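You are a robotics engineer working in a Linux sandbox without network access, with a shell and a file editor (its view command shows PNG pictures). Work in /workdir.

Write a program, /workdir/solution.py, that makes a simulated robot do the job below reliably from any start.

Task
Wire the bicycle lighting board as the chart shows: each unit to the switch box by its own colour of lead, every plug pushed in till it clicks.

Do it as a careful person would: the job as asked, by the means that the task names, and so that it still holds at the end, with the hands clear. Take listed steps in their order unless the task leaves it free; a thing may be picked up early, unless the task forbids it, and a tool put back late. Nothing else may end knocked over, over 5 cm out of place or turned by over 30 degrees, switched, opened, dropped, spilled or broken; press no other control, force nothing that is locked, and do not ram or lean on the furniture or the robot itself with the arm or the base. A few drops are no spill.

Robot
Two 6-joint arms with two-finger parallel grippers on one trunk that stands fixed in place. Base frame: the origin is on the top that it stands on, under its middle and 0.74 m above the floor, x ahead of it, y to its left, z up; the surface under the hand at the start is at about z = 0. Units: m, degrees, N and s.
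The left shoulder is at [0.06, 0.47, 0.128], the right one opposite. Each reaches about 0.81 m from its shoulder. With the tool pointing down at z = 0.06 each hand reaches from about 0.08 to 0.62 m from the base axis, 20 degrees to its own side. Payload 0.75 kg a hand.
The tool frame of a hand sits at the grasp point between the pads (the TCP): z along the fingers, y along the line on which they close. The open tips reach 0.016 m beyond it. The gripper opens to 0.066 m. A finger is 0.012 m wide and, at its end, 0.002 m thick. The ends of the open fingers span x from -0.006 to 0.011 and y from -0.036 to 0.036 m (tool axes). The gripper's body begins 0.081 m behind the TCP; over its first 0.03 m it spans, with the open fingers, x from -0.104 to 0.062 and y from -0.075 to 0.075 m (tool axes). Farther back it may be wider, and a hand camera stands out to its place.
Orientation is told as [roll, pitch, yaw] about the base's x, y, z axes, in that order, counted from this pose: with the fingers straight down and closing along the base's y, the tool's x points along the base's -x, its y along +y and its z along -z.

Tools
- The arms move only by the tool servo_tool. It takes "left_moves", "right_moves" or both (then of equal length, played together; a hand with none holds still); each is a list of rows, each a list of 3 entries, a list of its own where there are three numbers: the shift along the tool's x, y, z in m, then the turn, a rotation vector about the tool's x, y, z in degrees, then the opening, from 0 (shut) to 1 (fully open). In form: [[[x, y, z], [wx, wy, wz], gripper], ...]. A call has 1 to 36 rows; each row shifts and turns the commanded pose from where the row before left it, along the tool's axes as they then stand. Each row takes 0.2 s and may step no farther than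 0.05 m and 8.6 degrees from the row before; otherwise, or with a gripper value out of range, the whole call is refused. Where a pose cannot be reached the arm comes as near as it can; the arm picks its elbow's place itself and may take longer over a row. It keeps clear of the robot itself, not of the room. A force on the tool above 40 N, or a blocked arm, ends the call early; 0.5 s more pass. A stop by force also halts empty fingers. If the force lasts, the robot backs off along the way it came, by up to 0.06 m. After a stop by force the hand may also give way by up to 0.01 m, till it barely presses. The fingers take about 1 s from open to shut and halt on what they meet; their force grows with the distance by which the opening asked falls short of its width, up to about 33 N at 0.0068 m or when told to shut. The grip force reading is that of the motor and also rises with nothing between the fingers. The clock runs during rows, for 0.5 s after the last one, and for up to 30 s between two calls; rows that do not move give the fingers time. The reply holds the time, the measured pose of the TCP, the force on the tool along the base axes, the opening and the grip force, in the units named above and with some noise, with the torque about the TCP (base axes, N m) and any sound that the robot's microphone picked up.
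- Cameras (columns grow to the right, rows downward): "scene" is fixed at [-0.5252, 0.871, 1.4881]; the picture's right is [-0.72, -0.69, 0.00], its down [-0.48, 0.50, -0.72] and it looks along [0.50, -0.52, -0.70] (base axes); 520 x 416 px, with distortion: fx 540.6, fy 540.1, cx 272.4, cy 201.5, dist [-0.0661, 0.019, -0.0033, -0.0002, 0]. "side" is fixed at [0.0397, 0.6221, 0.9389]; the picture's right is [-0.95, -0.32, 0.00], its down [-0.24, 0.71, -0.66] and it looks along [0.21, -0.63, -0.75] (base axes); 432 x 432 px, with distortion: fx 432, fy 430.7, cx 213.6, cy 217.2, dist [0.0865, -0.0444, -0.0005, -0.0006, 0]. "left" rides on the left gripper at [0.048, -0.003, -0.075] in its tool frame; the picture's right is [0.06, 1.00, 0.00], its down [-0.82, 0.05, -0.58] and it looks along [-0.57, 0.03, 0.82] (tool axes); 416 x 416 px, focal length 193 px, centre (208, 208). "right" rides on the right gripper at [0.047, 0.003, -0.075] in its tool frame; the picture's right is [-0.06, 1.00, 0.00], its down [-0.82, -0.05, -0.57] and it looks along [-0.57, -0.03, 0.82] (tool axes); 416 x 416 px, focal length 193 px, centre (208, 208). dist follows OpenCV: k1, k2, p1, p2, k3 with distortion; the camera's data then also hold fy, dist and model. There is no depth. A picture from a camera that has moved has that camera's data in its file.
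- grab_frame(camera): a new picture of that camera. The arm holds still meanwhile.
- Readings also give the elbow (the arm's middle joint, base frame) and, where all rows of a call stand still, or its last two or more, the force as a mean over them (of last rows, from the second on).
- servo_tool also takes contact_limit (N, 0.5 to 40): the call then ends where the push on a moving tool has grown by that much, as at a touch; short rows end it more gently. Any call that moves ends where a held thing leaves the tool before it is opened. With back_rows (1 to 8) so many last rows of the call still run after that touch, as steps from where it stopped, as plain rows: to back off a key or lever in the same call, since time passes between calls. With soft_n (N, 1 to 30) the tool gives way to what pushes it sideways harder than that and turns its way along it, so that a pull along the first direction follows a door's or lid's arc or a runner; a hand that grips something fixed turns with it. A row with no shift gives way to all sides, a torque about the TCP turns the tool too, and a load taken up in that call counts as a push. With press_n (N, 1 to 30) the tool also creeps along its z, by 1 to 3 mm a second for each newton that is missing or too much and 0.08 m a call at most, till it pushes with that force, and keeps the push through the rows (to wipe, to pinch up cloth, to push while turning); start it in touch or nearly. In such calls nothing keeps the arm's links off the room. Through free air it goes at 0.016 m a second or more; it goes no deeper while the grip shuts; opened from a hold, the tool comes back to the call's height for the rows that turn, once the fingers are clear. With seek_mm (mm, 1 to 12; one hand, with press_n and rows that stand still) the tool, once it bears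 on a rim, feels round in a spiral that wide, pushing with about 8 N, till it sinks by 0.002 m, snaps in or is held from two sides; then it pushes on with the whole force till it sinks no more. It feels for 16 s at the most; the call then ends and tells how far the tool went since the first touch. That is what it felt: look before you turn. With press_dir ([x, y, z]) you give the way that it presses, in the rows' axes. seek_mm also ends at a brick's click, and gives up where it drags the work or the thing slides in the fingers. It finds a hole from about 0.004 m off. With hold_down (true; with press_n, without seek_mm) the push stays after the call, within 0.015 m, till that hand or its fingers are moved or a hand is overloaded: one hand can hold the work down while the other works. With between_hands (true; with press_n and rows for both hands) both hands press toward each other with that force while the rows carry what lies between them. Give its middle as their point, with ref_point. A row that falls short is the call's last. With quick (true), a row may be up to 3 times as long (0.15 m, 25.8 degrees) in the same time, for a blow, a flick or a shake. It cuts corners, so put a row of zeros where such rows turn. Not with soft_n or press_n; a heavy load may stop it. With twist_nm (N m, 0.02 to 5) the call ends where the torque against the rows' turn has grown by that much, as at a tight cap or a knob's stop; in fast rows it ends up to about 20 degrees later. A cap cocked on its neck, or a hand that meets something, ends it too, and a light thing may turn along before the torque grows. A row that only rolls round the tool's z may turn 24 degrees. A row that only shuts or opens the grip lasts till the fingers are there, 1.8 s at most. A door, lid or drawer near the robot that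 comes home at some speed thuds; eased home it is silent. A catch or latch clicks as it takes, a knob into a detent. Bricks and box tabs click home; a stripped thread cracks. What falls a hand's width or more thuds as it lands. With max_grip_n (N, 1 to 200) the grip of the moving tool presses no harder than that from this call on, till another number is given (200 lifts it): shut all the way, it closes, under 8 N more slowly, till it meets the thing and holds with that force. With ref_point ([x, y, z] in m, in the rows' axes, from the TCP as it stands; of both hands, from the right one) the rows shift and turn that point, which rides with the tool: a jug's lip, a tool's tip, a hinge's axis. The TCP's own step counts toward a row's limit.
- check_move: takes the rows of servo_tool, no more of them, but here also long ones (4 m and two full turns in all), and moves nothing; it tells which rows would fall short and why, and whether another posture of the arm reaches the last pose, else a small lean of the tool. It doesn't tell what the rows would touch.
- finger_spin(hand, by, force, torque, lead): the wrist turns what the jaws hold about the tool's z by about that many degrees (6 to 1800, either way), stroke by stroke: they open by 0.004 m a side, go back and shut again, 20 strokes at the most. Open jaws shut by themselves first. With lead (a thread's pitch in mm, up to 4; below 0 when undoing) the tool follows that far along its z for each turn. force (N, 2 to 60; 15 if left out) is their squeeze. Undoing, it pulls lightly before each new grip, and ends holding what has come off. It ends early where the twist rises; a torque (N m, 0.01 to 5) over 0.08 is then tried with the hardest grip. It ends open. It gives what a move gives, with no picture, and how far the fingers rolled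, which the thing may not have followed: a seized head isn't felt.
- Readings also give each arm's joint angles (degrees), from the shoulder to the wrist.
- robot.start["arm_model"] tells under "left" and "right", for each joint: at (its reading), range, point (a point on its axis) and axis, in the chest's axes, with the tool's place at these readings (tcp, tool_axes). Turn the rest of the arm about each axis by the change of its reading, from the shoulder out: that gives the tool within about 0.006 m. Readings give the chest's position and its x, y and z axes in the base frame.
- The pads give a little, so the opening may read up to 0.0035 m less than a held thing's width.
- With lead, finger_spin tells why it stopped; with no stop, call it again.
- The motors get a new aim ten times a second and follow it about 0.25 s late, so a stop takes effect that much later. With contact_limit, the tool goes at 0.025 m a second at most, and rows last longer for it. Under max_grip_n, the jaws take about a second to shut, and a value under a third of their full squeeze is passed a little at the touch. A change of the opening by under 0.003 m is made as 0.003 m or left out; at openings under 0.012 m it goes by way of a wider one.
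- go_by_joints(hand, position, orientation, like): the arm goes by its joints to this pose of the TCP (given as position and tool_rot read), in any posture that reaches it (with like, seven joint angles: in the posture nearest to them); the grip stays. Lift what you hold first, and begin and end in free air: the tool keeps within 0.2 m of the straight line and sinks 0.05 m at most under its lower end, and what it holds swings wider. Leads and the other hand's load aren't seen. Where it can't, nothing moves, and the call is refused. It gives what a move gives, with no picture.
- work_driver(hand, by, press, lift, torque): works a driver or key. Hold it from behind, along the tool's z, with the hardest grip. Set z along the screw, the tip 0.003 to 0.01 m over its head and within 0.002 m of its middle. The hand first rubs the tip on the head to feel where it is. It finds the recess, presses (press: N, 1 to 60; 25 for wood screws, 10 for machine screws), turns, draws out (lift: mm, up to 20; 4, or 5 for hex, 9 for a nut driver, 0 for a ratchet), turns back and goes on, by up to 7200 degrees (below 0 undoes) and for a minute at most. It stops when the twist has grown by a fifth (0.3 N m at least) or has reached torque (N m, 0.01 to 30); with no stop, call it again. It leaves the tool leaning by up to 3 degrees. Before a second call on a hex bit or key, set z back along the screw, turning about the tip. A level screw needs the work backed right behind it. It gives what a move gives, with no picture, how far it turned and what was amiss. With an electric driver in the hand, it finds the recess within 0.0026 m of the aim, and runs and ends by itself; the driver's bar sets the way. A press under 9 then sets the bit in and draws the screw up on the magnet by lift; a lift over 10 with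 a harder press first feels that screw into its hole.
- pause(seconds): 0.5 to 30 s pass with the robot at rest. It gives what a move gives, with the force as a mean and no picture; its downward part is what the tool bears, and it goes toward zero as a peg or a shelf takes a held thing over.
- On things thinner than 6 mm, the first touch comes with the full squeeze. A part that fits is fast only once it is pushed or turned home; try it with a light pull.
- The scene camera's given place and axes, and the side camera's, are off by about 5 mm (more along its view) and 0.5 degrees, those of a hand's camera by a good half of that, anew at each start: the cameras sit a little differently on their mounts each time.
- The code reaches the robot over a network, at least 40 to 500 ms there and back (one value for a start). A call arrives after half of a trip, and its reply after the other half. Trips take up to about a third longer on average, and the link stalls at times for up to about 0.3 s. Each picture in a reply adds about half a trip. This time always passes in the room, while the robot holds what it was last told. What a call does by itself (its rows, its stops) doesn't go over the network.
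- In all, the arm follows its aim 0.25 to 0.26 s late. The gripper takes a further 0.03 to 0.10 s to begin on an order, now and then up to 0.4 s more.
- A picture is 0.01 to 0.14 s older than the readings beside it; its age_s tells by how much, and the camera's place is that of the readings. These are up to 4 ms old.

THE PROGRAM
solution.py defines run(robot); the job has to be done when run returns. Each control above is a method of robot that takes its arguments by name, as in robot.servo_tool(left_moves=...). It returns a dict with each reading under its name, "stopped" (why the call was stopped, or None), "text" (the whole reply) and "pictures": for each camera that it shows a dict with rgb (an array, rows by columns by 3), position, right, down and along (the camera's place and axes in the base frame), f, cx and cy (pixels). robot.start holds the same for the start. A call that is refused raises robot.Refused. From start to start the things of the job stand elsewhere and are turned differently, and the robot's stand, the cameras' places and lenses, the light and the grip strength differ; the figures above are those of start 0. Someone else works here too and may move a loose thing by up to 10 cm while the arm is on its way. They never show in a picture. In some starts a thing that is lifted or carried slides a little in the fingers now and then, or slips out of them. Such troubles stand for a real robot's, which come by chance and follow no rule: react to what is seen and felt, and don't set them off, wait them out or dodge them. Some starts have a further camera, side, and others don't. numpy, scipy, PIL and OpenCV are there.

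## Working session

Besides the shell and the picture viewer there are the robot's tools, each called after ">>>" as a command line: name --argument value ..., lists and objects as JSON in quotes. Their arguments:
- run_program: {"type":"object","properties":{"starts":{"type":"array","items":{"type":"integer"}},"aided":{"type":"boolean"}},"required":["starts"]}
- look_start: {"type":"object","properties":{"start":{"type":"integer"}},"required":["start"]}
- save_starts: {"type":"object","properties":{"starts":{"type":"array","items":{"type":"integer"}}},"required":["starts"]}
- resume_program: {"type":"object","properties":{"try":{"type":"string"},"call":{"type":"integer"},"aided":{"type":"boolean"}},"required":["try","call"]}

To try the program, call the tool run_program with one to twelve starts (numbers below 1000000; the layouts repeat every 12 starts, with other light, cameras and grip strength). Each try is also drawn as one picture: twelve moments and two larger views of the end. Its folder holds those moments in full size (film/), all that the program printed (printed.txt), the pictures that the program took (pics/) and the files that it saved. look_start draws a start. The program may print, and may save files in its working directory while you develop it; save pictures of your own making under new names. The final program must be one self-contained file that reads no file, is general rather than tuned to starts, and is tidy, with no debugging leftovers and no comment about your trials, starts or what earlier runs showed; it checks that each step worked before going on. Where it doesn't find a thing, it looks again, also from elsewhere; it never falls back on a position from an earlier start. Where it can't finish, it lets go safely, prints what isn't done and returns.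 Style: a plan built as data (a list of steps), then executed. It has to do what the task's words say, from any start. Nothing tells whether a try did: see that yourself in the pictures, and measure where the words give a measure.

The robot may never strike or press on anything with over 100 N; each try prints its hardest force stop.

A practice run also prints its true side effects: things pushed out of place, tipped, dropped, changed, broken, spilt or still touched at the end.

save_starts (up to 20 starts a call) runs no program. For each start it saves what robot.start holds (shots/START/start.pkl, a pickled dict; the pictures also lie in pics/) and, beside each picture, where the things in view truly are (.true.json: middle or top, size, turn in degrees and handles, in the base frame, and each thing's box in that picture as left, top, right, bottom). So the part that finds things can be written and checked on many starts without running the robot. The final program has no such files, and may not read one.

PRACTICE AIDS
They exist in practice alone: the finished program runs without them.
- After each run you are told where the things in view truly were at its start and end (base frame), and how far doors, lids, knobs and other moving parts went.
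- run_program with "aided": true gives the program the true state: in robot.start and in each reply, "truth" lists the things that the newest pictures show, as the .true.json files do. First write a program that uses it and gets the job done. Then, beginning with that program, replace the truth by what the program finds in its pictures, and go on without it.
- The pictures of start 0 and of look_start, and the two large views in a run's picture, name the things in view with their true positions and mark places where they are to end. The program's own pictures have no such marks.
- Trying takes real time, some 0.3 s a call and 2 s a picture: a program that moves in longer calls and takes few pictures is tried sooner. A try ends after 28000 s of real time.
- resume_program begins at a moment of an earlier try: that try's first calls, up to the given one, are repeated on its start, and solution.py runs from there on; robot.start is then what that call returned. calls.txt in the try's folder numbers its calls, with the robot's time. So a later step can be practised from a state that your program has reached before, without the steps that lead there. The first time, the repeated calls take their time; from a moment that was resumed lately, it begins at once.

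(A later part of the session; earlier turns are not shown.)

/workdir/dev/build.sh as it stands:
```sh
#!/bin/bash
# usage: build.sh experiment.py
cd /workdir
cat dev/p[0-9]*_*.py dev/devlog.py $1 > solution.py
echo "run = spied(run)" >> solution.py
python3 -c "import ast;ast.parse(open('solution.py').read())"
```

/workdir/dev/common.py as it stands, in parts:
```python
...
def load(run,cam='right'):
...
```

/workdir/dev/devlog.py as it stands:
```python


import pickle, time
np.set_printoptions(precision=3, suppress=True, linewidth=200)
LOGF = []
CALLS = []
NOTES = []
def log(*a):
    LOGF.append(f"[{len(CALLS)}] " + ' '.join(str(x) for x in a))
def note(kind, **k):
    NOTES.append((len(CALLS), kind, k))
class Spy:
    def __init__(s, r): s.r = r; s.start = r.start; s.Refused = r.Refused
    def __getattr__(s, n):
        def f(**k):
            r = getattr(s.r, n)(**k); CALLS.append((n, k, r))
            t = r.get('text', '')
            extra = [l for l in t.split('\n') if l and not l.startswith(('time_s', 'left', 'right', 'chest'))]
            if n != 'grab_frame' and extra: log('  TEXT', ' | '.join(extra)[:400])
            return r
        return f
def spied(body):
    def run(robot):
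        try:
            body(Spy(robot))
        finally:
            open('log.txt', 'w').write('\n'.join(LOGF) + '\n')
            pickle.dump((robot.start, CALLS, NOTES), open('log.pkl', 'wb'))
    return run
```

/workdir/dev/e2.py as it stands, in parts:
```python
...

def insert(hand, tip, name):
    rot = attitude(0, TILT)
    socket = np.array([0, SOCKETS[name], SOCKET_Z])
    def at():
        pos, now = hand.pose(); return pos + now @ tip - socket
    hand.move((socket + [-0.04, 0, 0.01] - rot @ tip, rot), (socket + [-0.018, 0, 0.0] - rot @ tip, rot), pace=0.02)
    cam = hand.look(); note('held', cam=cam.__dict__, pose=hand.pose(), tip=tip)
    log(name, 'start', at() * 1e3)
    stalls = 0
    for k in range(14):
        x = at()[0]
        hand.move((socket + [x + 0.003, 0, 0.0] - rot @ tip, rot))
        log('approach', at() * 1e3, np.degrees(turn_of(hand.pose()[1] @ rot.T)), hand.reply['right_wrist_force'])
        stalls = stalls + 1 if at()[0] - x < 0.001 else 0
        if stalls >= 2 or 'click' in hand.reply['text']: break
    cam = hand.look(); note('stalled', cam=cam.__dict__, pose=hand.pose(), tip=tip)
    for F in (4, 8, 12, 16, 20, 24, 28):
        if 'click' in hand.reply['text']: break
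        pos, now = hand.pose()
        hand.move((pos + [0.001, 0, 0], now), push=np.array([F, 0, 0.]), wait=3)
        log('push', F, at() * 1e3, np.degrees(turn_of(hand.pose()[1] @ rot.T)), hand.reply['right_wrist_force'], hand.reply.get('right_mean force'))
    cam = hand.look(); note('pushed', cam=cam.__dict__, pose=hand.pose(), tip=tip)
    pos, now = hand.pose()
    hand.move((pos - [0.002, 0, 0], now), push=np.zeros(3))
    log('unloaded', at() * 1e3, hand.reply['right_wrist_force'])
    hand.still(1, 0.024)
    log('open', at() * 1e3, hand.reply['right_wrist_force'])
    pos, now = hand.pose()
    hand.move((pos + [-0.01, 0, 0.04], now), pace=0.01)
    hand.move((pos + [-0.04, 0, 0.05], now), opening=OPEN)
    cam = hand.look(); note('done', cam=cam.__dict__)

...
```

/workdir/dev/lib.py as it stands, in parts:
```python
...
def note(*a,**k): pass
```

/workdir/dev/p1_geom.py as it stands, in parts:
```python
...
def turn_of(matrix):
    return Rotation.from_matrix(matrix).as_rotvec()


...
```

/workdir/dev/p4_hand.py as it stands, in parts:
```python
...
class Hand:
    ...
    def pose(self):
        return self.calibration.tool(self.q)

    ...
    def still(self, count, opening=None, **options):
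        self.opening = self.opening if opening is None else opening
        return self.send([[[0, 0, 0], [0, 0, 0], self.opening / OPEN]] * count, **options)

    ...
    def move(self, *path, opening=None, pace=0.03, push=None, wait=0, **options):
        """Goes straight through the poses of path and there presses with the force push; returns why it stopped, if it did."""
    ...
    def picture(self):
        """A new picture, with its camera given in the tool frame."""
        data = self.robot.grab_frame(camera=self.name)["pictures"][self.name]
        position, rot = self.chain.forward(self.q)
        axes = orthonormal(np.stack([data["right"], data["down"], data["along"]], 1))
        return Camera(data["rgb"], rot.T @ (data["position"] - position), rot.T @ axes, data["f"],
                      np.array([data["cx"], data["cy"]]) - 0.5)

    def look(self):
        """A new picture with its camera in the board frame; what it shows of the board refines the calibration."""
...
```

>>> run_program --starts '[1]' --aided true

```text
start 1: the program ran to its end; ended at 167 s after 159 calls; force stops 2, the hardest at 44 N; side effects: none; picture: runs/009_start1/film.png
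truly, at the start (base frame, m): blue lead middle [0.189, -0.001, 0.003]; blue plug middle [0.282, 0.046, 0.006], turned 99.0 degrees; blue plug middle [0.291, -0.018, 0.006], turned 99.0 degrees; black lead middle [0.186, -0.102, 0.003]; black plug middle [0.282, -0.061, 0.006], turned 99.0 degrees; black plug middle [0.287, -0.124, 0.006], turned 94.0 degrees; white lead middle [0.18, -0.195, 0.003]; white plug middle [0.273, -0.164, 0.006], turned 90.0 degrees; white plug middle [0.285, -0.226, 0.006], turned 87.0 degrees; yellow lead middle [0.233, -0.316, 0.003]; yellow plug middle [0.322, -0.261, 0.006], turned 104.0 degrees; yellow plug middle [0.337, -0.323, 0.006], turned 104.0 degrees; red lead middle [0.271, -0.404, 0.003]; red plug middle [0.374, -0.386, 0.006], turned 82.0 degrees; red plug middle [0.365, -0.449, 0.006], turned 82.0 degrees; thumb lever middle [0.246, 0.386, 0.056], turned to -0.0 degrees (shut 0.0, open 24.0)
truly, at the end (base frame, m): blue lead middle [0.189, 0.0, 0.003]; blue plug middle [0.282, 0.046, 0.006], turned 99.0 degrees; blue plug middle [0.291, -0.016, 0.006], turned 98.0 degrees; black lead middle [0.27, -0.063, 0.006]; black plug middle [0.391, -0.086, 0.006], turned 70.0 degrees; black plug middle [0.308, -0.152, 0.006], turned 54.0 degrees; white lead middle [0.18, -0.195, 0.003]; white plug middle [0.273, -0.162, 0.006], turned 87.0 degrees; white plug middle [0.285, -0.226, 0.006], turned 87.0 degrees; yellow lead middle [0.301, -0.226, 0.023]; yellow plug middle [0.395, -0.155, 0.043], turned 90.0 degrees; yellow plug middle [0.393, -0.3, 0.042], turned 90.0 degrees; red lead middle [0.282, -0.217, 0.009]; red plug middle [0.388, -0.128, 0.007], turned 112.0 degrees; red plug middle [0.328, -0.351, 0.006], turned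 30.0 degrees; thumb lever middle [0.246, 0.386, 0.056], turned to -0.0 degrees (shut 0.0, open 24.0)
truly, parts that move: thumb lever turns from 0 (shut) to 24 (open) degrees: -0 at the start, -0 to -0 on the way, -0 at the end
```

```bash
cd /workdir && cut -c1-200 runs/$(ls runs | tail -1)/log.txt
```

```text
[2] face 0.8168089389801025 [ 0.41  -0.174  0.001] 0.0
[3] look 20 0.04 [ 0.   -0.1  -0.09  0.13 -1.04  0.19] [-0.   0.1 -0.1] [ 0.415 -0.165 -0.    -0.02 ]
[5] look 8 0.02 [-0.    0.26  0.24 -0.5  -2.63 -0.71] [ 0.   0.6 -0.4] [ 0.42  -0.159 -0.     0.007]
[7] look 6 0.05 [-0.    0.31  0.27 -0.72 -2.63 -0.21] [ 0.4  0.9 -0.6] [ 0.421 -0.159 -0.    -0.001]
[9] look 4 0.06 [-0.    0.49  0.13 -0.74 -2.58 -0.21] [0.1 2.  0.4] [ 0.423 -0.159 -0.    -0.001]
[11] look 10 0.07 [-0.    0.35  0.41 -0.73 -2.65  0.16] [ 1.8  1.9 -0.8] [ 0.421 -0.159 -0.    -0.007]
[13] look 7 0.06 [-0.    0.37  0.38 -0.74 -2.64  0.18] [ 2.2  1.9 -0.6] [ 0.422 -0.159 -0.    -0.007]
[15] look 8 0.06 [-0.    0.4   0.37 -0.74 -2.66  0.15] [ 2.1  2.3 -0.5] [ 0.422 -0.158 -0.    -0.006]
[17] look 4 0.07 [-0.    0.44  0.37 -0.74 -2.65  0.12] [ 1.9  2.3 -0.8] [ 0.422 -0.159 -0.    -0.005]
[19] look 10 0.07 [-0.    0.4   0.39 -0.75 -2.67  0.14] [ 2.   2.2 -0.6] [ 0.422 -0.159 -0.    -0.006]
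[19] [(array([-0.077, -0.168,  0.006,  0.252,  0.   ]), 0.5592895116318356), (array([-0.092, -0.106,  0.006,  0.238,  0.   ]), 0.5396558570139336)]
[21] look 4 0.07 [-0.    0.38  0.41 -0.75 -2.67  0.16] [ 2.1  2.2 -0.5] [ 0.422 -0.159 -0.    -0.006]
[21] [(array([-0.077, -0.168,  0.006,  0.245,  0.   ]), 0.5625725682034637), (array([-0.092, -0.107,  0.006,  0.236,  0.   ]), 0.5136252244313558)]
[22] down 0.02 [ 2.732 -0.578 20.306]
[23] down 0.009 [-0.621 -0.745  6.875]
[24] down 0.003 [-0.574 -0.4    0.886]
[25] down 0.0 [ 0.139  0.016 -2.228]
[26] grip 0.0106 32.3
[26] at [ 0.436  0.599 -2.567]
[29] grip 0.0106 [-25.219   0.     16.698]
[31] HEAD start [-20.663  -0.524  -1.042]
[32] approach [-17.811   1.487   0.594] [0.045 0.185 0.251] [-4.0, -4.9, 0.5]
[33] approach [-14.37    2.194   0.851] [ 0.146 -0.109 -0.02 ] [-5.5, -6.0, 0.7]
[34] approach [-10.006   0.768   0.654] [ 0.52  -0.223 -0.127] [-3.6, -3.4, 1.3]
[35] approach [-5.738 -0.356  0.893] [ 0.018 -0.041 -0.157] [-5.4, -5.9, -0.4]
[36] approach [-2.319  0.479 -0.212] [ 0.007 -0.051 -0.061] [-5.1, -7.0, -1.0]
[37] approach [-0.383  0.94   0.572] [-0.005  0.133 -0.071] [-7.9, -7.1, 0.6]
[38] approach [-0.197  1.306 -0.199] [-0.102  0.233 -0.096] [-12.4, -9.5, 3.9]
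[39] approach [ 0.1    1.469 -0.468] [-0.201  0.331 -0.122] [-13.7, -10.2, 3.1]
[41] push 4 [ 3.753  1.262 -0.312] [ 0.174  0.119 -0.029] [-13.5, -7.7, 2.2] [-12.79, -6.69, 2.48]
[42] push 8 [ 4.647  1.607 -1.212] [0.171 0.116 0.071] [-20.0, -9.0, 5.1] [-20.45, -9.22, 4.83]
[43] push 12 [ 5.329  1.719 -2.731] [ 0.259  0.504 -0.016] [-25.1, -11.8, 3.1] [-25.48, -11.51, 4.14]
[44] push 16 [ 6.22   1.965 -3.759] [ 0.157  0.698 -0.044] [-29.1, -10.9, 2.1] [-29.36, -12.14, 3.49]
[45] push 20 [ 8.936  1.984 -4.842] [0.432 0.879 0.015] [-29.4, -8.9, 2.1] [-29.88, -9.68, 3.31]
[46] push 24 [13.9    1.899 -5.006] [ 0.711  0.668 -0.018] [-30.0, -7.8, 0.7] [-30.64, -7.84, 0.89]
[47]   TEXT stops so far: 1, the hardest at 40 N | stopped in row 4 (right hand): the force on the tool passed its limit at 40 N (the readings are from after the stop); the commanded pose is now the m
[47] push 28 [17.162  0.805 -4.323] [ 0.997  0.557 -0.25 ] [-3.4, -4.0, -2.5] [-36.02, -9.21, 1.81]
[48] look 4 0.08 [-0.    0.39  0.4  -0.75 -2.68  0.14] [ 2.1  2.4 -0.5] [ 0.422 -0.159 -0.    -0.006]
[49]   TEXT stops so far: 1, the hardest at 40 N
[49] unloaded [17.073  0.75  -4.359] [4.1, 2.2, -2.6]
[50]   TEXT stops so far: 1, the hardest at 40 N
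[50] open [16.971  0.581 -4.373] [-2.9, -3.3, -0.4]
[51]   TEXT stops so far: 1, the hardest at 40 N
[52]   TEXT stops so far: 1, the hardest at 40 N
[53] look 5 0.07 [-0.    0.38  0.4  -0.75 -2.68  0.14] [ 2.2  2.3 -0.4] [ 0.422 -0.159 -0.    -0.006]
[54]   TEXT stops so far: 1, the hardest at 40 N
[55] look 5 0.08 [-0.    0.38  0.39 -0.76 -2.68  0.15] [ 2.2  2.3 -0.4] [ 0.422 -0.158 -0.    -0.006]
[55] [(array([-0.074, -0.165,  0.006, -0.685,  0.   ]), 0.5567008941010996)]
[56]   TEXT stops so far: 1, the hardest at 40 N
[57] look 4 0.09 [-0.    0.43  0.39 -0.76 -2.7   0.15] [ 2.2  2.6 -0.3] [ 0.422 -0.158 -0.001 -0.006]
[57] [(array([-0.074, -0.164,  0.006, -0.68 ,  0.   ]), 0.5152111561460928)]
[58]   TEXT stops so far: 1, the hardest at 40 N
[58] down 0.02 [ 1.889  2.092 21.488]
[59]   TEXT stops so far: 1, the hardest at 40 N
[59] down 0.009 [-0.522  0.506  8.807]
[60]   TEXT stops so far: 1, the hardest at 40 N
[60] down 0.003 [-1.135 -1.364  1.345]
[61]   TEXT stops so far: 1, the hardest at 40 N
[61] down 0.0 [ 0.462  0.158 -0.111]
[62]   TEXT stops so far: 1, the hardest at 40 N
[62] grip 0.0106 33.2
[62] at [ 1.373 -0.417 -0.298]
[64]   TEXT stops so far: 1, the hardest at 40 N
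[65] grip 0.0106 [-23.873   0.     18.739]
[66]   TEXT stops so far: 1, the hardest at 40 N
[67] HEADLAMP start [-19.722   1.085  -0.499]
[68]   TEXT stops so far: 1, the hardest at 40 N
[68] approach [-16.056   1.331   0.413] [0.277 0.095 0.137] [-4.8, -3.4, 0.5]
[69]   TEXT stops so far: 1, the hardest at 40 N
[69] approach [-12.618   1.501   1.037] [ 0.099 -0.192 -0.199] [-5.8, -3.7, -1.5]
[70]   TEXT stops so far: 1, the hardest at 40 N
[70] approach [-8.376 -0.93   0.125] [-0.015 -0.2   -0.326] [-4.9, -3.2, 0.0]
[71]   TEXT stops so far: 1, the hardest at 40 N
[71] approach [-4.682 -0.195 -0.127] [-0.249  0.175  0.209] [-5.9, -2.6, -0.5]
[72]   TEXT stops so far: 1, the hardest at 40 N
[72] approach [-1.925  0.546  0.943] [0.024 0.064 0.27 ] [-8.1, -2.0, 2.0]
[73]   TEXT stops so far: 1, the hardest at 40 N
[73] approach [-0.062  0.603 -0.301] [ 0.115  0.456 -0.117] [-9.9, -3.1, 4.3]
[74]   TEXT stops so far: 1, the hardest at 40 N
[74] approach [ 2.079  0.715 -0.528] [ 0.029 -0.032 -0.026] [-10.3, -2.4, 3.6]
[75]   TEXT stops so far: 1, the hardest at 40 N
[75] approach [ 2.262  0.946 -0.795] [-0.175  0.063  0.325] [-14.4, -5.5, 3.1]
[76]   TEXT stops so far: 1, the hardest at 40 N
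[76] approach [ 2.898  1.042 -2.002] [-0.1    0.747  0.13 ] [-18.4, -5.7, 3.2]
[78]   TEXT stops so far: 1, the hardest at 40 N
[78] push 4 [ 3.059  1.35  -2.583] [-0.104  1.042  0.024] [-21.3, -4.9, 3.6] [-21.49, -5.29, 3.23]
[79]   TEXT stops so far: 1, the hardest at 40 N
[79] push 8 [ 3.425  1.215 -3.799] [-0.11   1.238  0.02 ] [-26.3, -5.8, 2.3] [-25.52, -5.4, 3.21]
[80]   TEXT stops so far: 1, the hardest at 40 N
[80] push 12 [ 4.753  1.483 -5.7  ] [-0.122  1.729 -0.09 ] [-27.8, -4.7, 1.6] [-28.03, -5.98, 2.7]
[81]   TEXT stops so far: 1, the hardest at 40 N
[81] push 16 [ 5.827  1.419 -6.965] [-0.121  1.829 -0.19 ] [-30.1, -5.0, 2.2] [-29.12, -4.23, 2.45]
[82]   TEXT stops so far: 1, the hardest at 40 N
[82] push 20 [ 9.047  1.176 -7.379] [-0.022  1.826 -0.472] [-28.9, -3.1, 0.4] [-28.96, -3.24, 0.73]
[83]   TEXT stops so far: 1, the hardest at 40 N
[83] push 24 [14.341  1.255 -7.396] [ 0.162  1.323 -0.424] [-31.4, -2.8, 0.4] [-30.82, -2.86, 0.4]
[84]   TEXT stops so far: 2, the hardest at 44 N | stopped in row 2 (right hand): the force on the tool passed its limit at 44 N (the readings are from after the stop); the commanded pose is now the m
[84] push 28 [15.23   0.704 -7.425] [-0.053  1.516 -0.175] [0.4, -0.6, 2.3] None
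[86]   TEXT stops so far: 2, the hardest at 44 N
[86] unloaded [15.245  0.588 -7.469] [5.3, 2.0, 1.9]
[87]   TEXT stops so far: 2, the hardest at 44 N
[87] open [15.052  0.966 -7.449] [1.3, -0.1, -0.9]
[88]   TEXT stops so far: 2, the hardest at 44 N
[89]   TEXT stops so far: 2, the hardest at 44 N
[91]   TEXT stops so far: 2, the hardest at 44 N
[92] look 10 0.09 [-0.    0.44  0.38 -0.76 -2.7   0.16] [ 2.2  2.7 -0.1] [ 0.422 -0.158 -0.001 -0.006]
[92] [(array([-0.132,  0.094,  0.006,  0.164,  0.   ]), 0.7018984409444262), (array([-0.127,  0.031,  0.006,  0.06 ,  0.   ]), 0.6256376814210054)]
[93]   TEXT stops so far: 2, the hardest at 44 N
[94] look 6 0.09 [-0.    0.46  0.37 -0.77 -2.7   0.15] [ 2.2  2.8 -0. ] [ 0.422 -0.158 -0.001 -0.005]
[94] [(array([-0.127,  0.031,  0.006,  0.087,  0.   ]), 0.5540824112567035), (array([-0.132,  0.094,  0.006,  0.153,  0.   ]), 0.6712021817537872)]
[95]   TEXT stops so far: 2, the hardest at 44 N
[95] down 0.02 [-0.883 -1.02  17.758]
[96]   TEXT stops so far: 2, the hardest at 44 N
[96] down 0.009 [-1.078 -0.878  6.558]
[97]   TEXT stops so far: 2, the hardest at 44 N
[97] down 0.003 [ 0.34  -0.433  1.509]
[98]   TEXT stops so far: 2, the hardest at 44 N
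[98] down 0.0 [-0.102 -1.447 -1.85 ]
[99]   TEXT stops so far: 2, the hardest at 44 N
[99] grip 0.0106 33.3
[99] at [-0.921 -0.64  -2.054]
[101]   TEXT stops so far: 2, the hardest at 44 N
[102] grip 0.0106 [-26.625   0.     17.471]
[103]   TEXT stops so far: 2, the hardest at 44 N
[104] look 4 0.08 [-0.    0.46  0.37 -0.77 -2.71  0.15] [2.2 2.8 0. ] [ 0.422 -0.158 -0.001 -0.005]
[104] DYN start [-19.064   1.173  -0.429]
[105]   TEXT stops so far: 2, the hardest at 44 N
[105] approach [-15.501   2.111   0.911] [ 0.113 -0.081  0.177] [-5.2, -7.4, -0.2]
[106]   TEXT stops so far: 2, the hardest at 44 N
[106] approach [-12.894   0.194  -1.476] [-0.092  0.207  0.124] [-4.7, -6.4, 1.5]
[107]   TEXT stops so far: 2, the hardest at 44 N
[107] approach [-9.029  1.482 -0.135] [ 0.189 -0.005  0.191] [-5.4, -7.4, -0.4]
[108]   TEXT stops so far: 2, the hardest at 44 N
[108] approach [-3.959  0.875 -0.122] [ 0.269 -0.023  0.208] [-4.8, -8.7, -0.6]
[109]   TEXT stops so far: 2, the hardest at 44 N
[109] approach [-1.209  0.531  0.458] [ 0.169 -0.028 -0.02 ] [-7.2, -6.9, -0.3]
[110]   TEXT stops so far: 2, the hardest at 44 N
[110] approach [-0.906  0.666  0.274] [-0.027  0.069 -0.071] [-8.7, -8.5, 2.1]
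[111]   TEXT stops so far: 2, the hardest at 44 N
[111] approach [-0.721  1.051 -0.74 ] [-0.321  0.363 -0.149] [-11.5, -12.3, 2.4]
[113]   TEXT stops so far: 2, the hardest at 44 N
[113] push 4 [ 1.993  1.248 -2.104] [-0.434  0.447  0.122] [-15.3, -12.1, 1.9] [-14.81, -11.35, 2.21]
[114]   TEXT stops so far: 2, the hardest at 44 N
[114] push 8 [ 2.673  1.626 -3.995] [-0.626  0.55  -0.025] [-19.0, -13.6, 2.5] [-20.72, -13.8, 2.59]
[115]   TEXT stops so far: 2, the hardest at 44 N
[115] push 12 [ 3.348  1.73  -5.631] [-0.923  1.039 -0.203] [-24.6, -14.0, 2.0] [-23.89, -14.0, 2.45]
[116]   TEXT stops so far: 2, the hardest at 44 N
[116] push 16 [ 4.32  1.59 -7.71] [-1.215  1.436 -0.476] [-28.3, -13.9, 0.9] [-27.06, -13.89, 1.31]
[117]   TEXT stops so far: 2, the hardest at 44 N
[117] push 20 [  6.496   1.527 -10.743] [-1.603  1.736 -0.768] [-28.8, -12.3, -2.4] [-28.14, -11.86, -1.56]
[118]   TEXT stops so far: 2, the hardest at 44 N
[118] push 24 [ 11.884   1.104 -15.991] [-1.811  1.925 -0.813] [-29.0, -8.6, -5.4] [-28.61, -8.37, -4.85]
[119]   TEXT stops so far: 3, the hardest at 44 N | stopped in row 3 (right hand): the arm was blocked (hand on something outside); the commanded pose is now the measured one
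[119] push 28 [ 14.262   0.236 -18.826] [-2.041  2.294 -0.36 ] [-2.8, -2.9, -3.0] [-33.77, -10.91, -2.81]
[121]   TEXT stops so far: 3, the hardest at 44 N
[121] unloaded [ 14.058   0.036 -19.025] [0.8, 0.5, -2.2]
[122]   TEXT stops so far: 3, the hardest at 44 N
[122] open [ 13.575   1.244 -18.801] [4.5, 5.6, -0.6]
[123]   TEXT stops so far: 3, the hardest at 44 N
[124]   TEXT stops so far: 3, the hardest at 44 N
[125] look 10 0.09 [-0.    0.46  0.37 -0.76 -2.71  0.15] [2.2 2.8 0. ] [ 0.422 -0.158 -0.001 -0.005]
[126]   TEXT stops so far: 3, the hardest at 44 N
[127] look 4 0.1 [-0.    0.47  0.35 -0.77 -2.72  0.14] [2.3 2.8 0.1] [ 0.422 -0.158 -0.001 -0.005]
[127] [(array([-0.05 , -0.293,  0.006, -0.131,  0.   ]), 0.5618670101870191), (array([-0.041, -0.231,  0.006, -0.137,  0.   ]), 0.5226325065349089)]
[128]   TEXT stops so far: 3, the hardest at 44 N
[129] [(array([-0.049, -0.293,  0.006, -0.133,  0.   ]), 0.5262953878352137), (array([-0.041, -0.23 ,  0.006, -0.136,  0.   ]), 0.5229858902819229)]
[130]   TEXT stops so far: 3, the hardest at 44 N
[130] down 0.02 [-0.405 -0.305 18.344]
[131]   TEXT stops so far: 3, the hardest at 44 N
[131] down 0.009 [-0.23  -0.027  6.779]
[132]   TEXT stops so far: 3, the hardest at 44 N
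[132] down 0.003 [-0.892 -0.901  0.468]
[133]   TEXT stops so far: 3, the hardest at 44 N
[133] down 0.0 [-1.559  0.877 -1.462]
[134]   TEXT stops so far: 3, the hardest at 44 N
[134] grip 0.0106 32.5
[134] at [-1.24   0.69  -1.344]
[136]   TEXT stops so far: 3, the hardest at 44 N
[137] grip 0.0106 [-26.761   0.     18.171]
[138]   TEXT stops so far: 3, the hardest at 44 N
[139] BATT start [-16.158  -2.605  -1.031]
[140]   TEXT stops so far: 3, the hardest at 44 N
[140] approach [-13.016   1.952   0.944] [ 0.193 -0.392 -0.048] [-4.4, -6.3, -0.3]
[141]   TEXT stops so far: 3, the hardest at 44 N
[141] approach [-8.292  0.856 -1.613] [0.069 0.173 0.009] [-5.0, -7.3, -0.8]
[142]   TEXT stops so far: 3, the hardest at 44 N
[142] approach [-3.188  1.459  0.626] [ 0.244 -0.047  0.149] [-5.2, -6.2, -1.1]
[143]   TEXT stops so far: 3, the hardest at 44 N
[143] approach [-0.997  0.382 -2.021] [-0.056  0.145  0.175] [-7.3, -6.9, 1.3]
[144]   TEXT stops so far: 3, the hardest at 44 N
[144] approach [-1.23   2.115 -3.05 ] [-0.06  0.34  0.27] [-10.7, -8.5, 0.4]
[145]   TEXT stops so far: 3, the hardest at 44 N
[145] approach [-1.122  2.792 -2.193] [-0.262  0.53   0.315] [-8.1, -3.4, -3.2]
[146] look 4 0.09 [-0.    0.46  0.35 -0.77 -2.72  0.13] [2.3 2.9 0.1] [ 0.422 -0.158 -0.001 -0.005]
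[147]   TEXT stops so far: 3, the hardest at 44 N
[147] push 4 [-1.019  2.979 -1.377] [-0.261  0.523  0.322] [-13.5, -7.3, -4.4] [-12.85, -6.25, -4.24]
[148]   TEXT stops so far: 3, the hardest at 44 N
[148] push 8 [-1.009  3.343 -0.55 ] [-0.361  0.619  0.294] [-16.8, -5.8, -3.5] [-17.32, -7.22, -3.49]
[149]   TEXT stops so far: 3, the hardest at 44 N
[149] push 12 [-0.909  3.44  -0.559] [-0.355  0.624  0.095] [-21.0, -7.3, -3.2] [-20.65, -7.38, -3.55]
[150]   TEXT stops so far: 3, the hardest at 44 N
[150] push 16 [-0.914  3.714 -0.499] [-0.555  0.816  0.143] [-25.1, -10.1, -2.3] [-26.04, -10.25, -2.46]
[151]   TEXT stops so far: 3, the hardest at 44 N
[151] push 20 [-0.817  4.303 -0.363] [-0.558  0.912  0.139] [-28.7, -8.9, -0.5] [-29.13, -9.36, -0.11]
[152]   TEXT stops so far: 3, the hardest at 44 N
[152] push 24 [3.266 3.974 1.053] [-0.462  0.709 -0.14 ] [-29.6, -9.2, -0.5] [-29.64, -8.33, 0.35]
[153]   TEXT stops so far: 3, the hardest at 44 N
[153] push 28 [13.614  1.411  5.902] [-0.279 -0.195 -0.592] [-28.4, -4.6, 2.8] [-29.77, -4.25, 2.6]
[154] look 7 0.1 [-0.    0.49  0.34 -0.77 -2.72  0.1 ] [2.3 3.1 0.1] [ 0.422 -0.158 -0.001 -0.005]
[155]   TEXT stops so far: 3, the hardest at 44 N
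[155] unloaded [13.289  0.205  5.873] [-2.8, 1.5, 7.4]
[156]   TEXT stops so far: 3, the hardest at 44 N
[156] open [12.188 -0.441  6.339] [-2.2, -3.6, -0.3]
[157]   TEXT stops so far: 3, the hardest at 44 N
[158]   TEXT stops so far: 3, the hardest at 44 N
[159] look 10 0.1 [-0.    0.5   0.34 -0.77 -2.72  0.1 ] [2.3 3.1 0.1] [ 0.422 -0.158 -0.001 -0.005]
```

```bash
cd /workdir && sed -i "s/l.startswith(('time_s', 'left', 'right', 'chest'))/l.startswith(('time_s', 'left', 'right', 'chest', 'stops so far'))/" dev/devlog.py && cat > dev/pics.py <<'E'
# usage: pics.py run cols scale crop(x0,y0,x1,y1 or -) call numbers...
import sys,pickle,cv2,numpy as np
st,C,N=pickle.load(open(f'/workdir/runs/{sys.argv[1]}/log.pkl','rb'))
cols=int(sys.argv[2]); sc=float(sys.argv[3]); ims=[]
for a in sys.argv[5:]:
    if '-' in a: lo,hi=map(int,a.split('-')); ks=[k for k in range(lo,min(hi,len(C))+1) if C[k-1][0]=='grab_frame']
    else: ks=[int(a)]
    for k in ks:
        im=list(C[k-1][2]['pictures'].values())[0]['rgb'][...,::-1]
        if sys.argv[4]!='-':
            x0,y0,x1,y1=map(int,sys.argv[4].split(',')); im=im[y0:y1,x0:x1]
        im=cv2.resize(np.ascontiguousarray(im),None,fx=sc,fy=sc,interpolation=cv2.INTER_CUBIC); cv2.putText(im,str(k),(3,14),0,0.5,(0,255,255),1); ims.append(im)
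h,w=ims[0].shape[:2]; ims=[cv2.resize(i,(w,h)) for i in ims]
while len(ims)%cols: ims.append(np.zeros_like(ims[0]))
cv2.imwrite('/workdir/dev/a.png',np.vstack([np.hstack(ims[i:i+cols]) for i in range(0,len(ims),cols)]))
E
python3 dev/pics.py 009_start1 5 2.2 150,120,260,260 27 29 31 40 48 63 65 67 77 85 100 102 104 112 120; cp dev/a.png dev/b.png;  python3 dev/pics.py 009_start1 3 1 0,0,416,260 53 90 125; python3 - <<'E'
import pickle
st,C,N=pickle.load(open('/workdir/runs/009_start1/log.pkl','rb'))
print(C[46][2]['text'][-600:]); print([k for k in C[46][2]])
print([ (i,l) for i,c in enumerate(C) for l in c[2]['text'].split('\n') if 'sound' in l or 'click' in l or 'heard' in l])
E
```

```text
ight_mean force: [-36.02, -9.21, 1.81]
right_ft_torque: [0.19, 0.0, 0.07]
right_grip_width: 0.0106
right_grasp_force: 33.0
right_joint angles: [45.9, 21.5, 0.0, 96.1, -11.7, 54.3, 53.3]
right_elbow: [0.1751, -0.3509, 0.3849]
right joints allow a turn about the tool's z of: [120.0, -220.0]
chest position: [0.0002, -0.0002, 0.1281]
chest axes: [[1.0, 0.0001, 0.0], [-0.0001, 1.0, 0.0], [0.0, 0.0, 1.0]]
stops so far: 1, the hardest at 40 N
stopped in row 4 (right hand): the force on the tool passed its limit at 40 N (the readings are from after the stop); the commanded pose is now the measured one
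['stopped', 'text', 'time_s', 'left_position', 'left_tool_rot', 'left_wrist_force', 'left_mean force', 'left_ft_torque', 'left_grip_width', 'left_grasp_force', 'left_joint angles', 'left_elbow', 'right_position', 'right_tool_rot', 'right_wrist_force', 'right_mean force', 'right_ft_torque', 'right_grip_width', 'right_grasp_force', 'right_joint angles', 'right_elbow', "right joints allow a turn about the tool's z of", 'chest position', 'chest axes', 'stops so far', 'stopped in row 4 (right hand)', 'truth', 'pictures']
[]
```

View /workdir/dev/b.png

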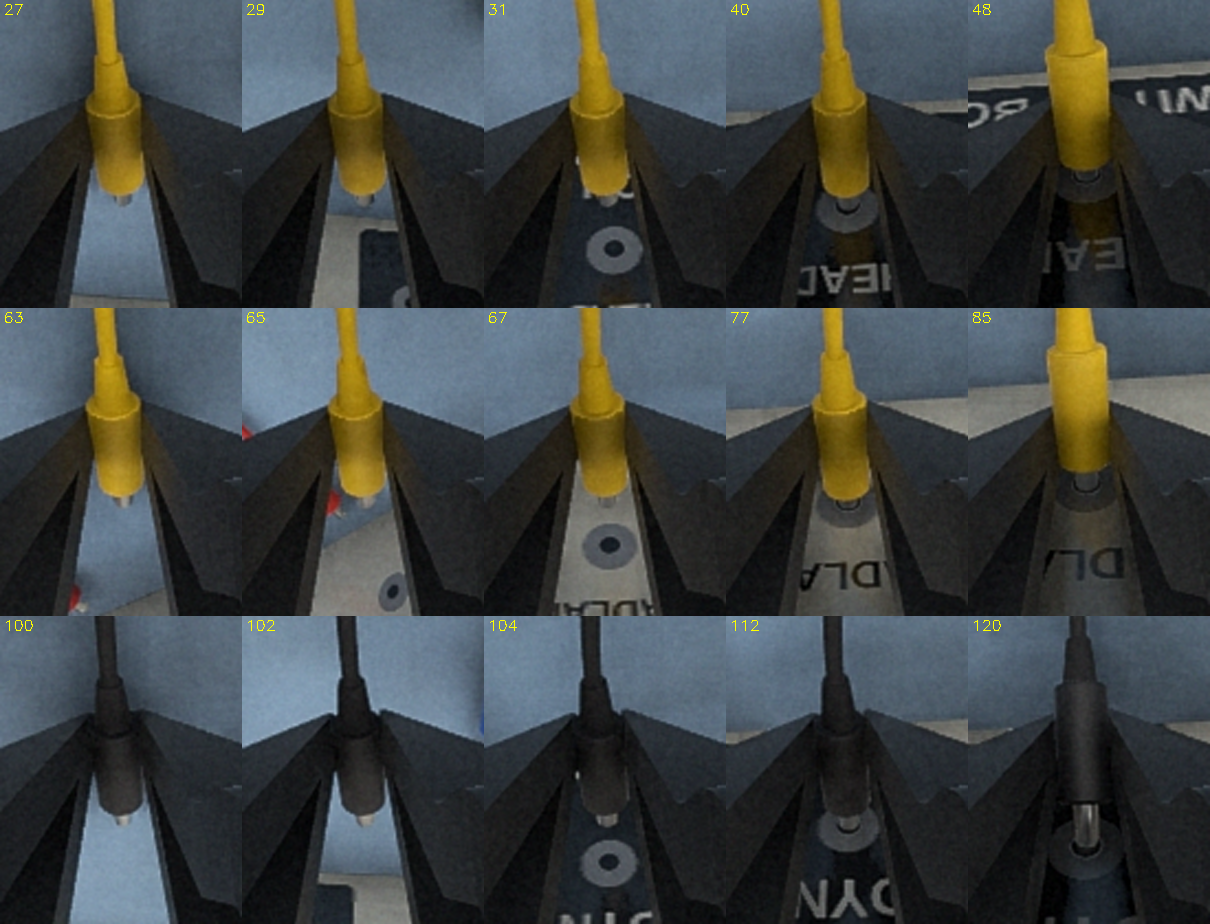

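View /workdir/dev/a.png

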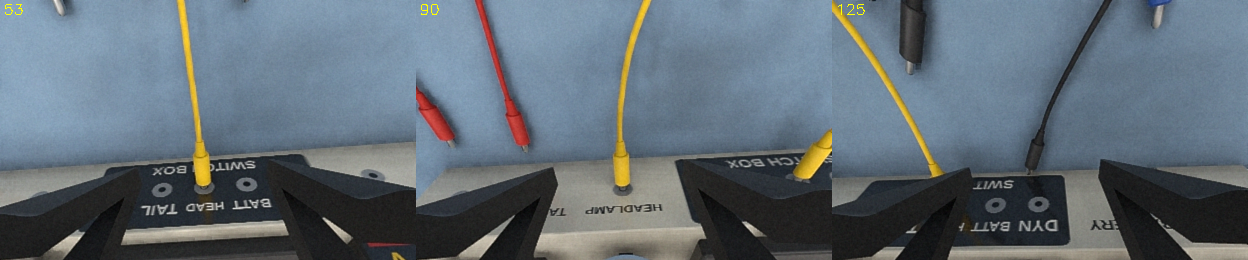

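```bash
cd /workdir && python3 - <<'E'
s=open('dev/e2.py').read()
a=s.index("    stalls = 0"); b=s.index("    cam = hand.look(); note('pushed'")
s=s[:a]+'''    def show(n): log(n, (at() * 1e3).round(1), np.degrees(turn_of(hand.pose()[1] @ rot.T)).round(1), hand.reply.get('right_mean force', hand.reply['right_wrist_force']))
    for k in range(14):
        x = at()[0]
        if x > -0.004: break
        hand.move((socket + [min(x + 0.003, -0.002), 0, 0.0] - rot @ tip, rot))
    show('approach')
    if mode == 'A':
        bias = np.zeros(3)
        for F in np.arange(0, 22, 1.5):
            if 'click' in hand.reply['text']: break
            bias[1:] -= 0.7 * at()[1:]
            hand.move((socket + bias + [at()[0] + 0.001, 0, 0] - rot @ tip, rot), push=np.array([F, 0, 0.]), wait=2)
            show(f'push {F} {(bias*1e3).round(1)}')
    else:
        d = hand.pose()[1].T @ [1, 0, 0]
        hand.still(3, press_n=18, seek_mm=4, press_dir=d.tolist()); show('seek')
'''+s[b:]
s=s.replace("def insert(hand, tip, name):","def insert(hand, tip, name, mode):").replace("insert(hand, tip, name)\n","insert(hand, tip, name, 'B' if name in ('HEADLAMP', 'BATT') else 'A')\n")
s=s.replace("    hand.move((pos - [0.002, 0, 0], now), push=np.zeros(3))","    hand.move((pos - [0.002, 0, 0], now), push=np.zeros(3)) if mode == 'A' else hand.move((pos - [0.012, 0, 0], now))")
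open('dev/e3.py','w').write(s)
E
dev/build.sh dev/e3.py; cat > dev/last.sh <<'E'
#!/bin/bash
cd /workdir; d=$(ls runs | tail -1); echo $d; grep -v -E "${1:-look|down|array\(}" runs/$d/log.txt | cut -c1-${2:-260}
E
chmod +x dev/last.sh
```

```text
(no output)
```

>>> run_program --starts '[1]' --aided true

```text
start 1: the program ran to its end; ended at 180 s after 150 calls; force stops 0; side effects: none; picture: runs/010_start1/film.png
truly, at the start (base frame, m): blue lead middle [0.189, -0.001, 0.003]; blue plug middle [0.282, 0.046, 0.006], turned 99.0 degrees; blue plug middle [0.291, -0.018, 0.006], turned 99.0 degrees; black lead middle [0.186, -0.102, 0.003]; black plug middle [0.282, -0.061, 0.006], turned 99.0 degrees; black plug middle [0.287, -0.124, 0.006], turned 94.0 degrees; white lead middle [0.18, -0.195, 0.003]; white plug middle [0.273, -0.164, 0.006], turned 90.0 degrees; white plug middle [0.285, -0.226, 0.006], turned 87.0 degrees; yellow lead middle [0.233, -0.316, 0.003]; yellow plug middle [0.322, -0.261, 0.006], turned 104.0 degrees; yellow plug middle [0.337, -0.323, 0.006], turned 104.0 degrees; red lead middle [0.271, -0.404, 0.003]; red plug middle [0.374, -0.386, 0.006], turned 82.0 degrees; red plug middle [0.365, -0.449, 0.006], turned 82.0 degrees; thumb lever middle [0.246, 0.386, 0.056], turned to -0.0 degrees (shut 0.0, open 24.0)
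truly, at the end (base frame, m): blue lead middle [0.189, -0.001, 0.003]; blue plug middle [0.282, 0.046, 0.006], turned 99.0 degrees; blue plug middle [0.291, -0.018, 0.006], turned 99.0 degrees; black lead middle [0.272, -0.072, 0.015]; black plug middle [0.395, -0.083, 0.044], turned 90.0 degrees; black plug middle [0.313, -0.149, 0.006], turned 65.0 degrees; white lead middle [0.18, -0.195, 0.003]; white plug middle [0.273, -0.164, 0.006], turned 89.0 degrees; white plug middle [0.285, -0.226, 0.006], turned 87.0 degrees; yellow lead middle [0.301, -0.207, 0.017]; yellow plug middle [0.4, -0.155, 0.045], turned 90.0 degrees; yellow plug middle [0.39, -0.287, 0.006], turned 66.0 degrees; red lead middle [0.285, -0.218, 0.009]; red plug middle [0.39, -0.124, 0.007], turned 112.0 degrees; red plug middle [0.329, -0.356, 0.006], turned 28.0 degrees; thumb lever middle [0.246, 0.386, 0.056], turned to -0.0 degrees (shut 0.0, open 24.0)
truly, parts that move: thumb lever turns from 0 (shut) to 24 (open) degrees: -0 at the start, -0 to -0 on the way, -0 at the end
```

```bash
cd /workdir && dev/last.sh "look|down|array\(" 400
```

```text
010_start1
[2] face 0.8168089389801025 [ 0.41  -0.174  0.001] 0.0
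[26] grip 0.0106 32.3
[26] at [-0.242  0.291 -2.375]
[29] grip 0.0106 [-25.885   0.     17.004]
[31] HEAD start [-18.697  -1.442  -1.745]
[37] approach [-1.5 -0.5 -0.7] [-0.2  0.4  0.3] [-4.8, -6.1, -0.2]
[38] push 0.0 [0.  0.3 0.5] [-0.3  0.8  0.8] [-0.1  0.1  0. ] [-5.27, -5.91, -0.73]
[39] push 1.5 [ 0.  -0.2 -0.1] [0.5 0.6 0.6] [-0.1  0.1  0.3] [-4.14, -1.9, 1.16]
[40] push 3.0 [ 0.  -0.6 -0.5] [1.9 1.  0.4] [ 0.2 -0.1  0.1] [-3.69, 0.03, 3.02]
[41] push 4.5 [ 0.  -1.4 -0.8] [2.4 1.1 0.4] [ 0.2 -0.1  0.5] [-6.92, -1.27, 3.75]
[42] push 6.0 [ 0.  -2.2 -1.1] [2.8 1.3 0.4] [ 0.4 -0.   0.3] [-10.03, -1.93, 4.15]
[43] push 7.5 [ 0.  -3.1 -1.3] [3.3 1.1 0.4] [ 0.3 -0.1  0.7] [-8.3, 0.09, 2.85]
[44] push 9.0 [ 0.  -3.8 -1.6] [3.5 1.2 0.4] [ 0.3 -0.1  0.7] [-10.44, -0.75, 2.26]
[45] push 10.5 [ 0.  -4.6 -1.9] [4.2 1.3 0.2] [ 0.3 -0.1  1. ] [-9.77, 2.32, 1.19]
[46] push 12.0 [ 0.  -5.5 -2. ] [4.4 1.4 0.2] [ 0.3 -0.1  1.2] [-9.35, 4.43, -1.15]
[47] push 13.5 [ 0.  -6.5 -2.1] [4.7 1.3 0.1] [ 0.2 -0.1  1.3] [-8.64, 6.11, -4.16]
[48] push 15.0 [ 0.  -7.4 -2.2] [5.1 1.5 0.3] [ 0.5 -0.3  1.4] [-7.26, 9.53, -1.01]
[49] push 16.5 [ 0.  -8.5 -2.4] [5.1 1.5 0.3] [ 0.5 -0.3  1.6] [-7.85, 10.4, -4.36]
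[50] push 18.0 [ 0.  -9.6 -2.7] [5.2 1.5 0.3] [ 0.4 -0.3  1.7] [-7.78, 11.57, -4.63]
[51]   TEXT heard: snap
[51] push 19.5 [  0.  -10.6  -2.9] [9.1 1.2 1.1] [ 1.  -0.8  1.8] [-8.69, 11.48, -3.34]
[52] push 21.0 [  0.  -11.5  -3.7] [9.4 1.3 1.4] [ 1.  -0.8  2. ] [-13.1, 8.49, -6.19]
[54] unloaded [9.304 0.872 1.715] [0.6, 1.3, -3.1]
[55] open [9.307 0.856 1.757] [0.4, -0.4, -0.2]
[67] grip 0.0106 32.9
[67] at [-0.787 -0.383 -2.617]
[70] grip 0.0106 [-26.166   0.     16.807]
[72] HEADLAMP start [-18.81   -0.159   0.693]
[77] approach [-1.3 -1.  -0.4] [-0.1  0.3 -0.2] [-5.8, -3.2, -0.5]
[78]   TEXT the right tool went since the first touch: [0.0072, 0.001, -0.0052] | stopped in row 3 (right hand): it sank and bears again, or is held from two sides; the commanded pose is now the measured one
[78] seek [ 5.4  1.  -8.3] [-0.8  3.4 -0.1] [-16.64, -4.32, 1.84]
[80] unloaded [-2.796  1.98  -7.112] [6.4, 3.7, -3.5]
[81] open [-3.095  2.826 -7.046] [1.9, 1.2, 0.4]
[93] grip 0.0106 32.7
[93] at [-1.597 -0.837 -2.031]
[96] grip 0.0106 [-27.306   0.     17.597]
[98] DYN start [-19.639   0.193  -1.445]
[103] approach [-2.1  0.6  0. ] [-0.  -0.2 -0. ] [-5.9, -7.6, 0.2]
[104] push 0.0 [ 0.  -0.4 -0. ] [-1.   0.6  0.4] [-0.1  0.3  0. ] [-5.36, -7.06, -0.26]
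[105] push 1.5 [ 0.  -0.8 -0.3] [0.2 0.8 0.1] [-0.1  0.3  0.2] [-1.1, 1.74, 0.93]
[106] push 3.0 [ 0.  -1.4 -0.4] [0.4 0.6 0.2] [-0.   0.3  0.4] [-2.26, 1.24, -0.82]
[107] push 4.5 [ 0.  -1.8 -0.6] [ 1.7  0.9 -0.1] [0.3 0.1 0.1] [-1.19, 5.45, -2.11]
[108] push 6.0 [ 0.  -2.4 -0.5] [ 1.7  1.  -0.1] [0.2 0.1 0.5] [-3.91, 3.36, -3.9]
[109] push 7.5 [ 0.  -3.1 -0.4] [ 2.6  0.9 -0. ] [0.3 0.  0.6] [-0.59, 9.08, -2.18]
[110] push 9.0 [ 0.  -3.7 -0.4] [ 3.   0.9 -0. ] [ 0.4 -0.1  0.9] [-1.12, 11.06, -1.92]
[111] push 10.5 [ 0.  -4.4 -0.4] [3.1 0.9 0. ] [ 0.3 -0.   1.2] [-4.09, 8.4, -4.41]
[112] push 12.0 [ 0.  -5.  -0.4] [3.1 0.9 0.1] [ 0.2 -0.   1.4] [-5.52, 7.99, -4.74]
[113] push 13.5 [ 0.  -5.6 -0.5] [3.3 0.9 0.2] [ 0.1 -0.   1.6] [-4.78, 11.06, -5.23]
[114] push 15.0 [ 0.  -6.2 -0.6] [3.8 0.9 0.4] [ 0.3 -0.1  1.4] [-6.38, 10.44, -4.44]
[115] push 16.5 [ 0.  -6.8 -0.9] [4.  0.9 0.4] [ 0.3 -0.1  1.5] [-7.88, 10.59, -5.0]
[116] push 18.0 [ 0.  -7.4 -1.2] [4.2 0.9 0.5] [ 0.3 -0.1  1.8] [-9.67, 9.79, -4.64]
[117] push 19.5 [ 0.  -8.1 -1.5] [4.8 1.  0.4] [ 0.6 -0.3  1.4] [-8.28, 12.89, -2.31]
[118] push 21.0 [ 0.  -8.8 -1.9] [4.9 1.  0.6] [ 0.7 -0.3  1.5] [-9.67, 13.78, -4.18]
[120] unloaded [4.607 0.076 1.059] [5.1, 5.7, -3.8]
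[121] open [3.889 0.329 0.744] [-2.7, -3.8, -1.8]
[133] grip 0.0106 33.4
[133] at [-0.968  0.423 -1.46 ]
[136] grip 0.0106 [-26.461   0.     18.133]
[138] BATT start [-17.911  -2.11   -1.997]
[143] approach [-2.1  2.2  0.4] [ 0.1 -0.2 -0.1] [-6.4, -6.5, -0.3]
[144]   TEXT the right tool went since the first touch: [0.0071, -0.0001, -0.0055]
[144] seek [ 5.7  1.1 -7.2] [-3.9  3.  -0.1] [-16.08, -8.31, -2.28]
[146] unloaded [ 4.866  0.878 -4.429] [2.7, 7.3, -9.5]
[147] open [ 5.39   0.928 -4.002] [2.4, 2.9, 0.4]
```

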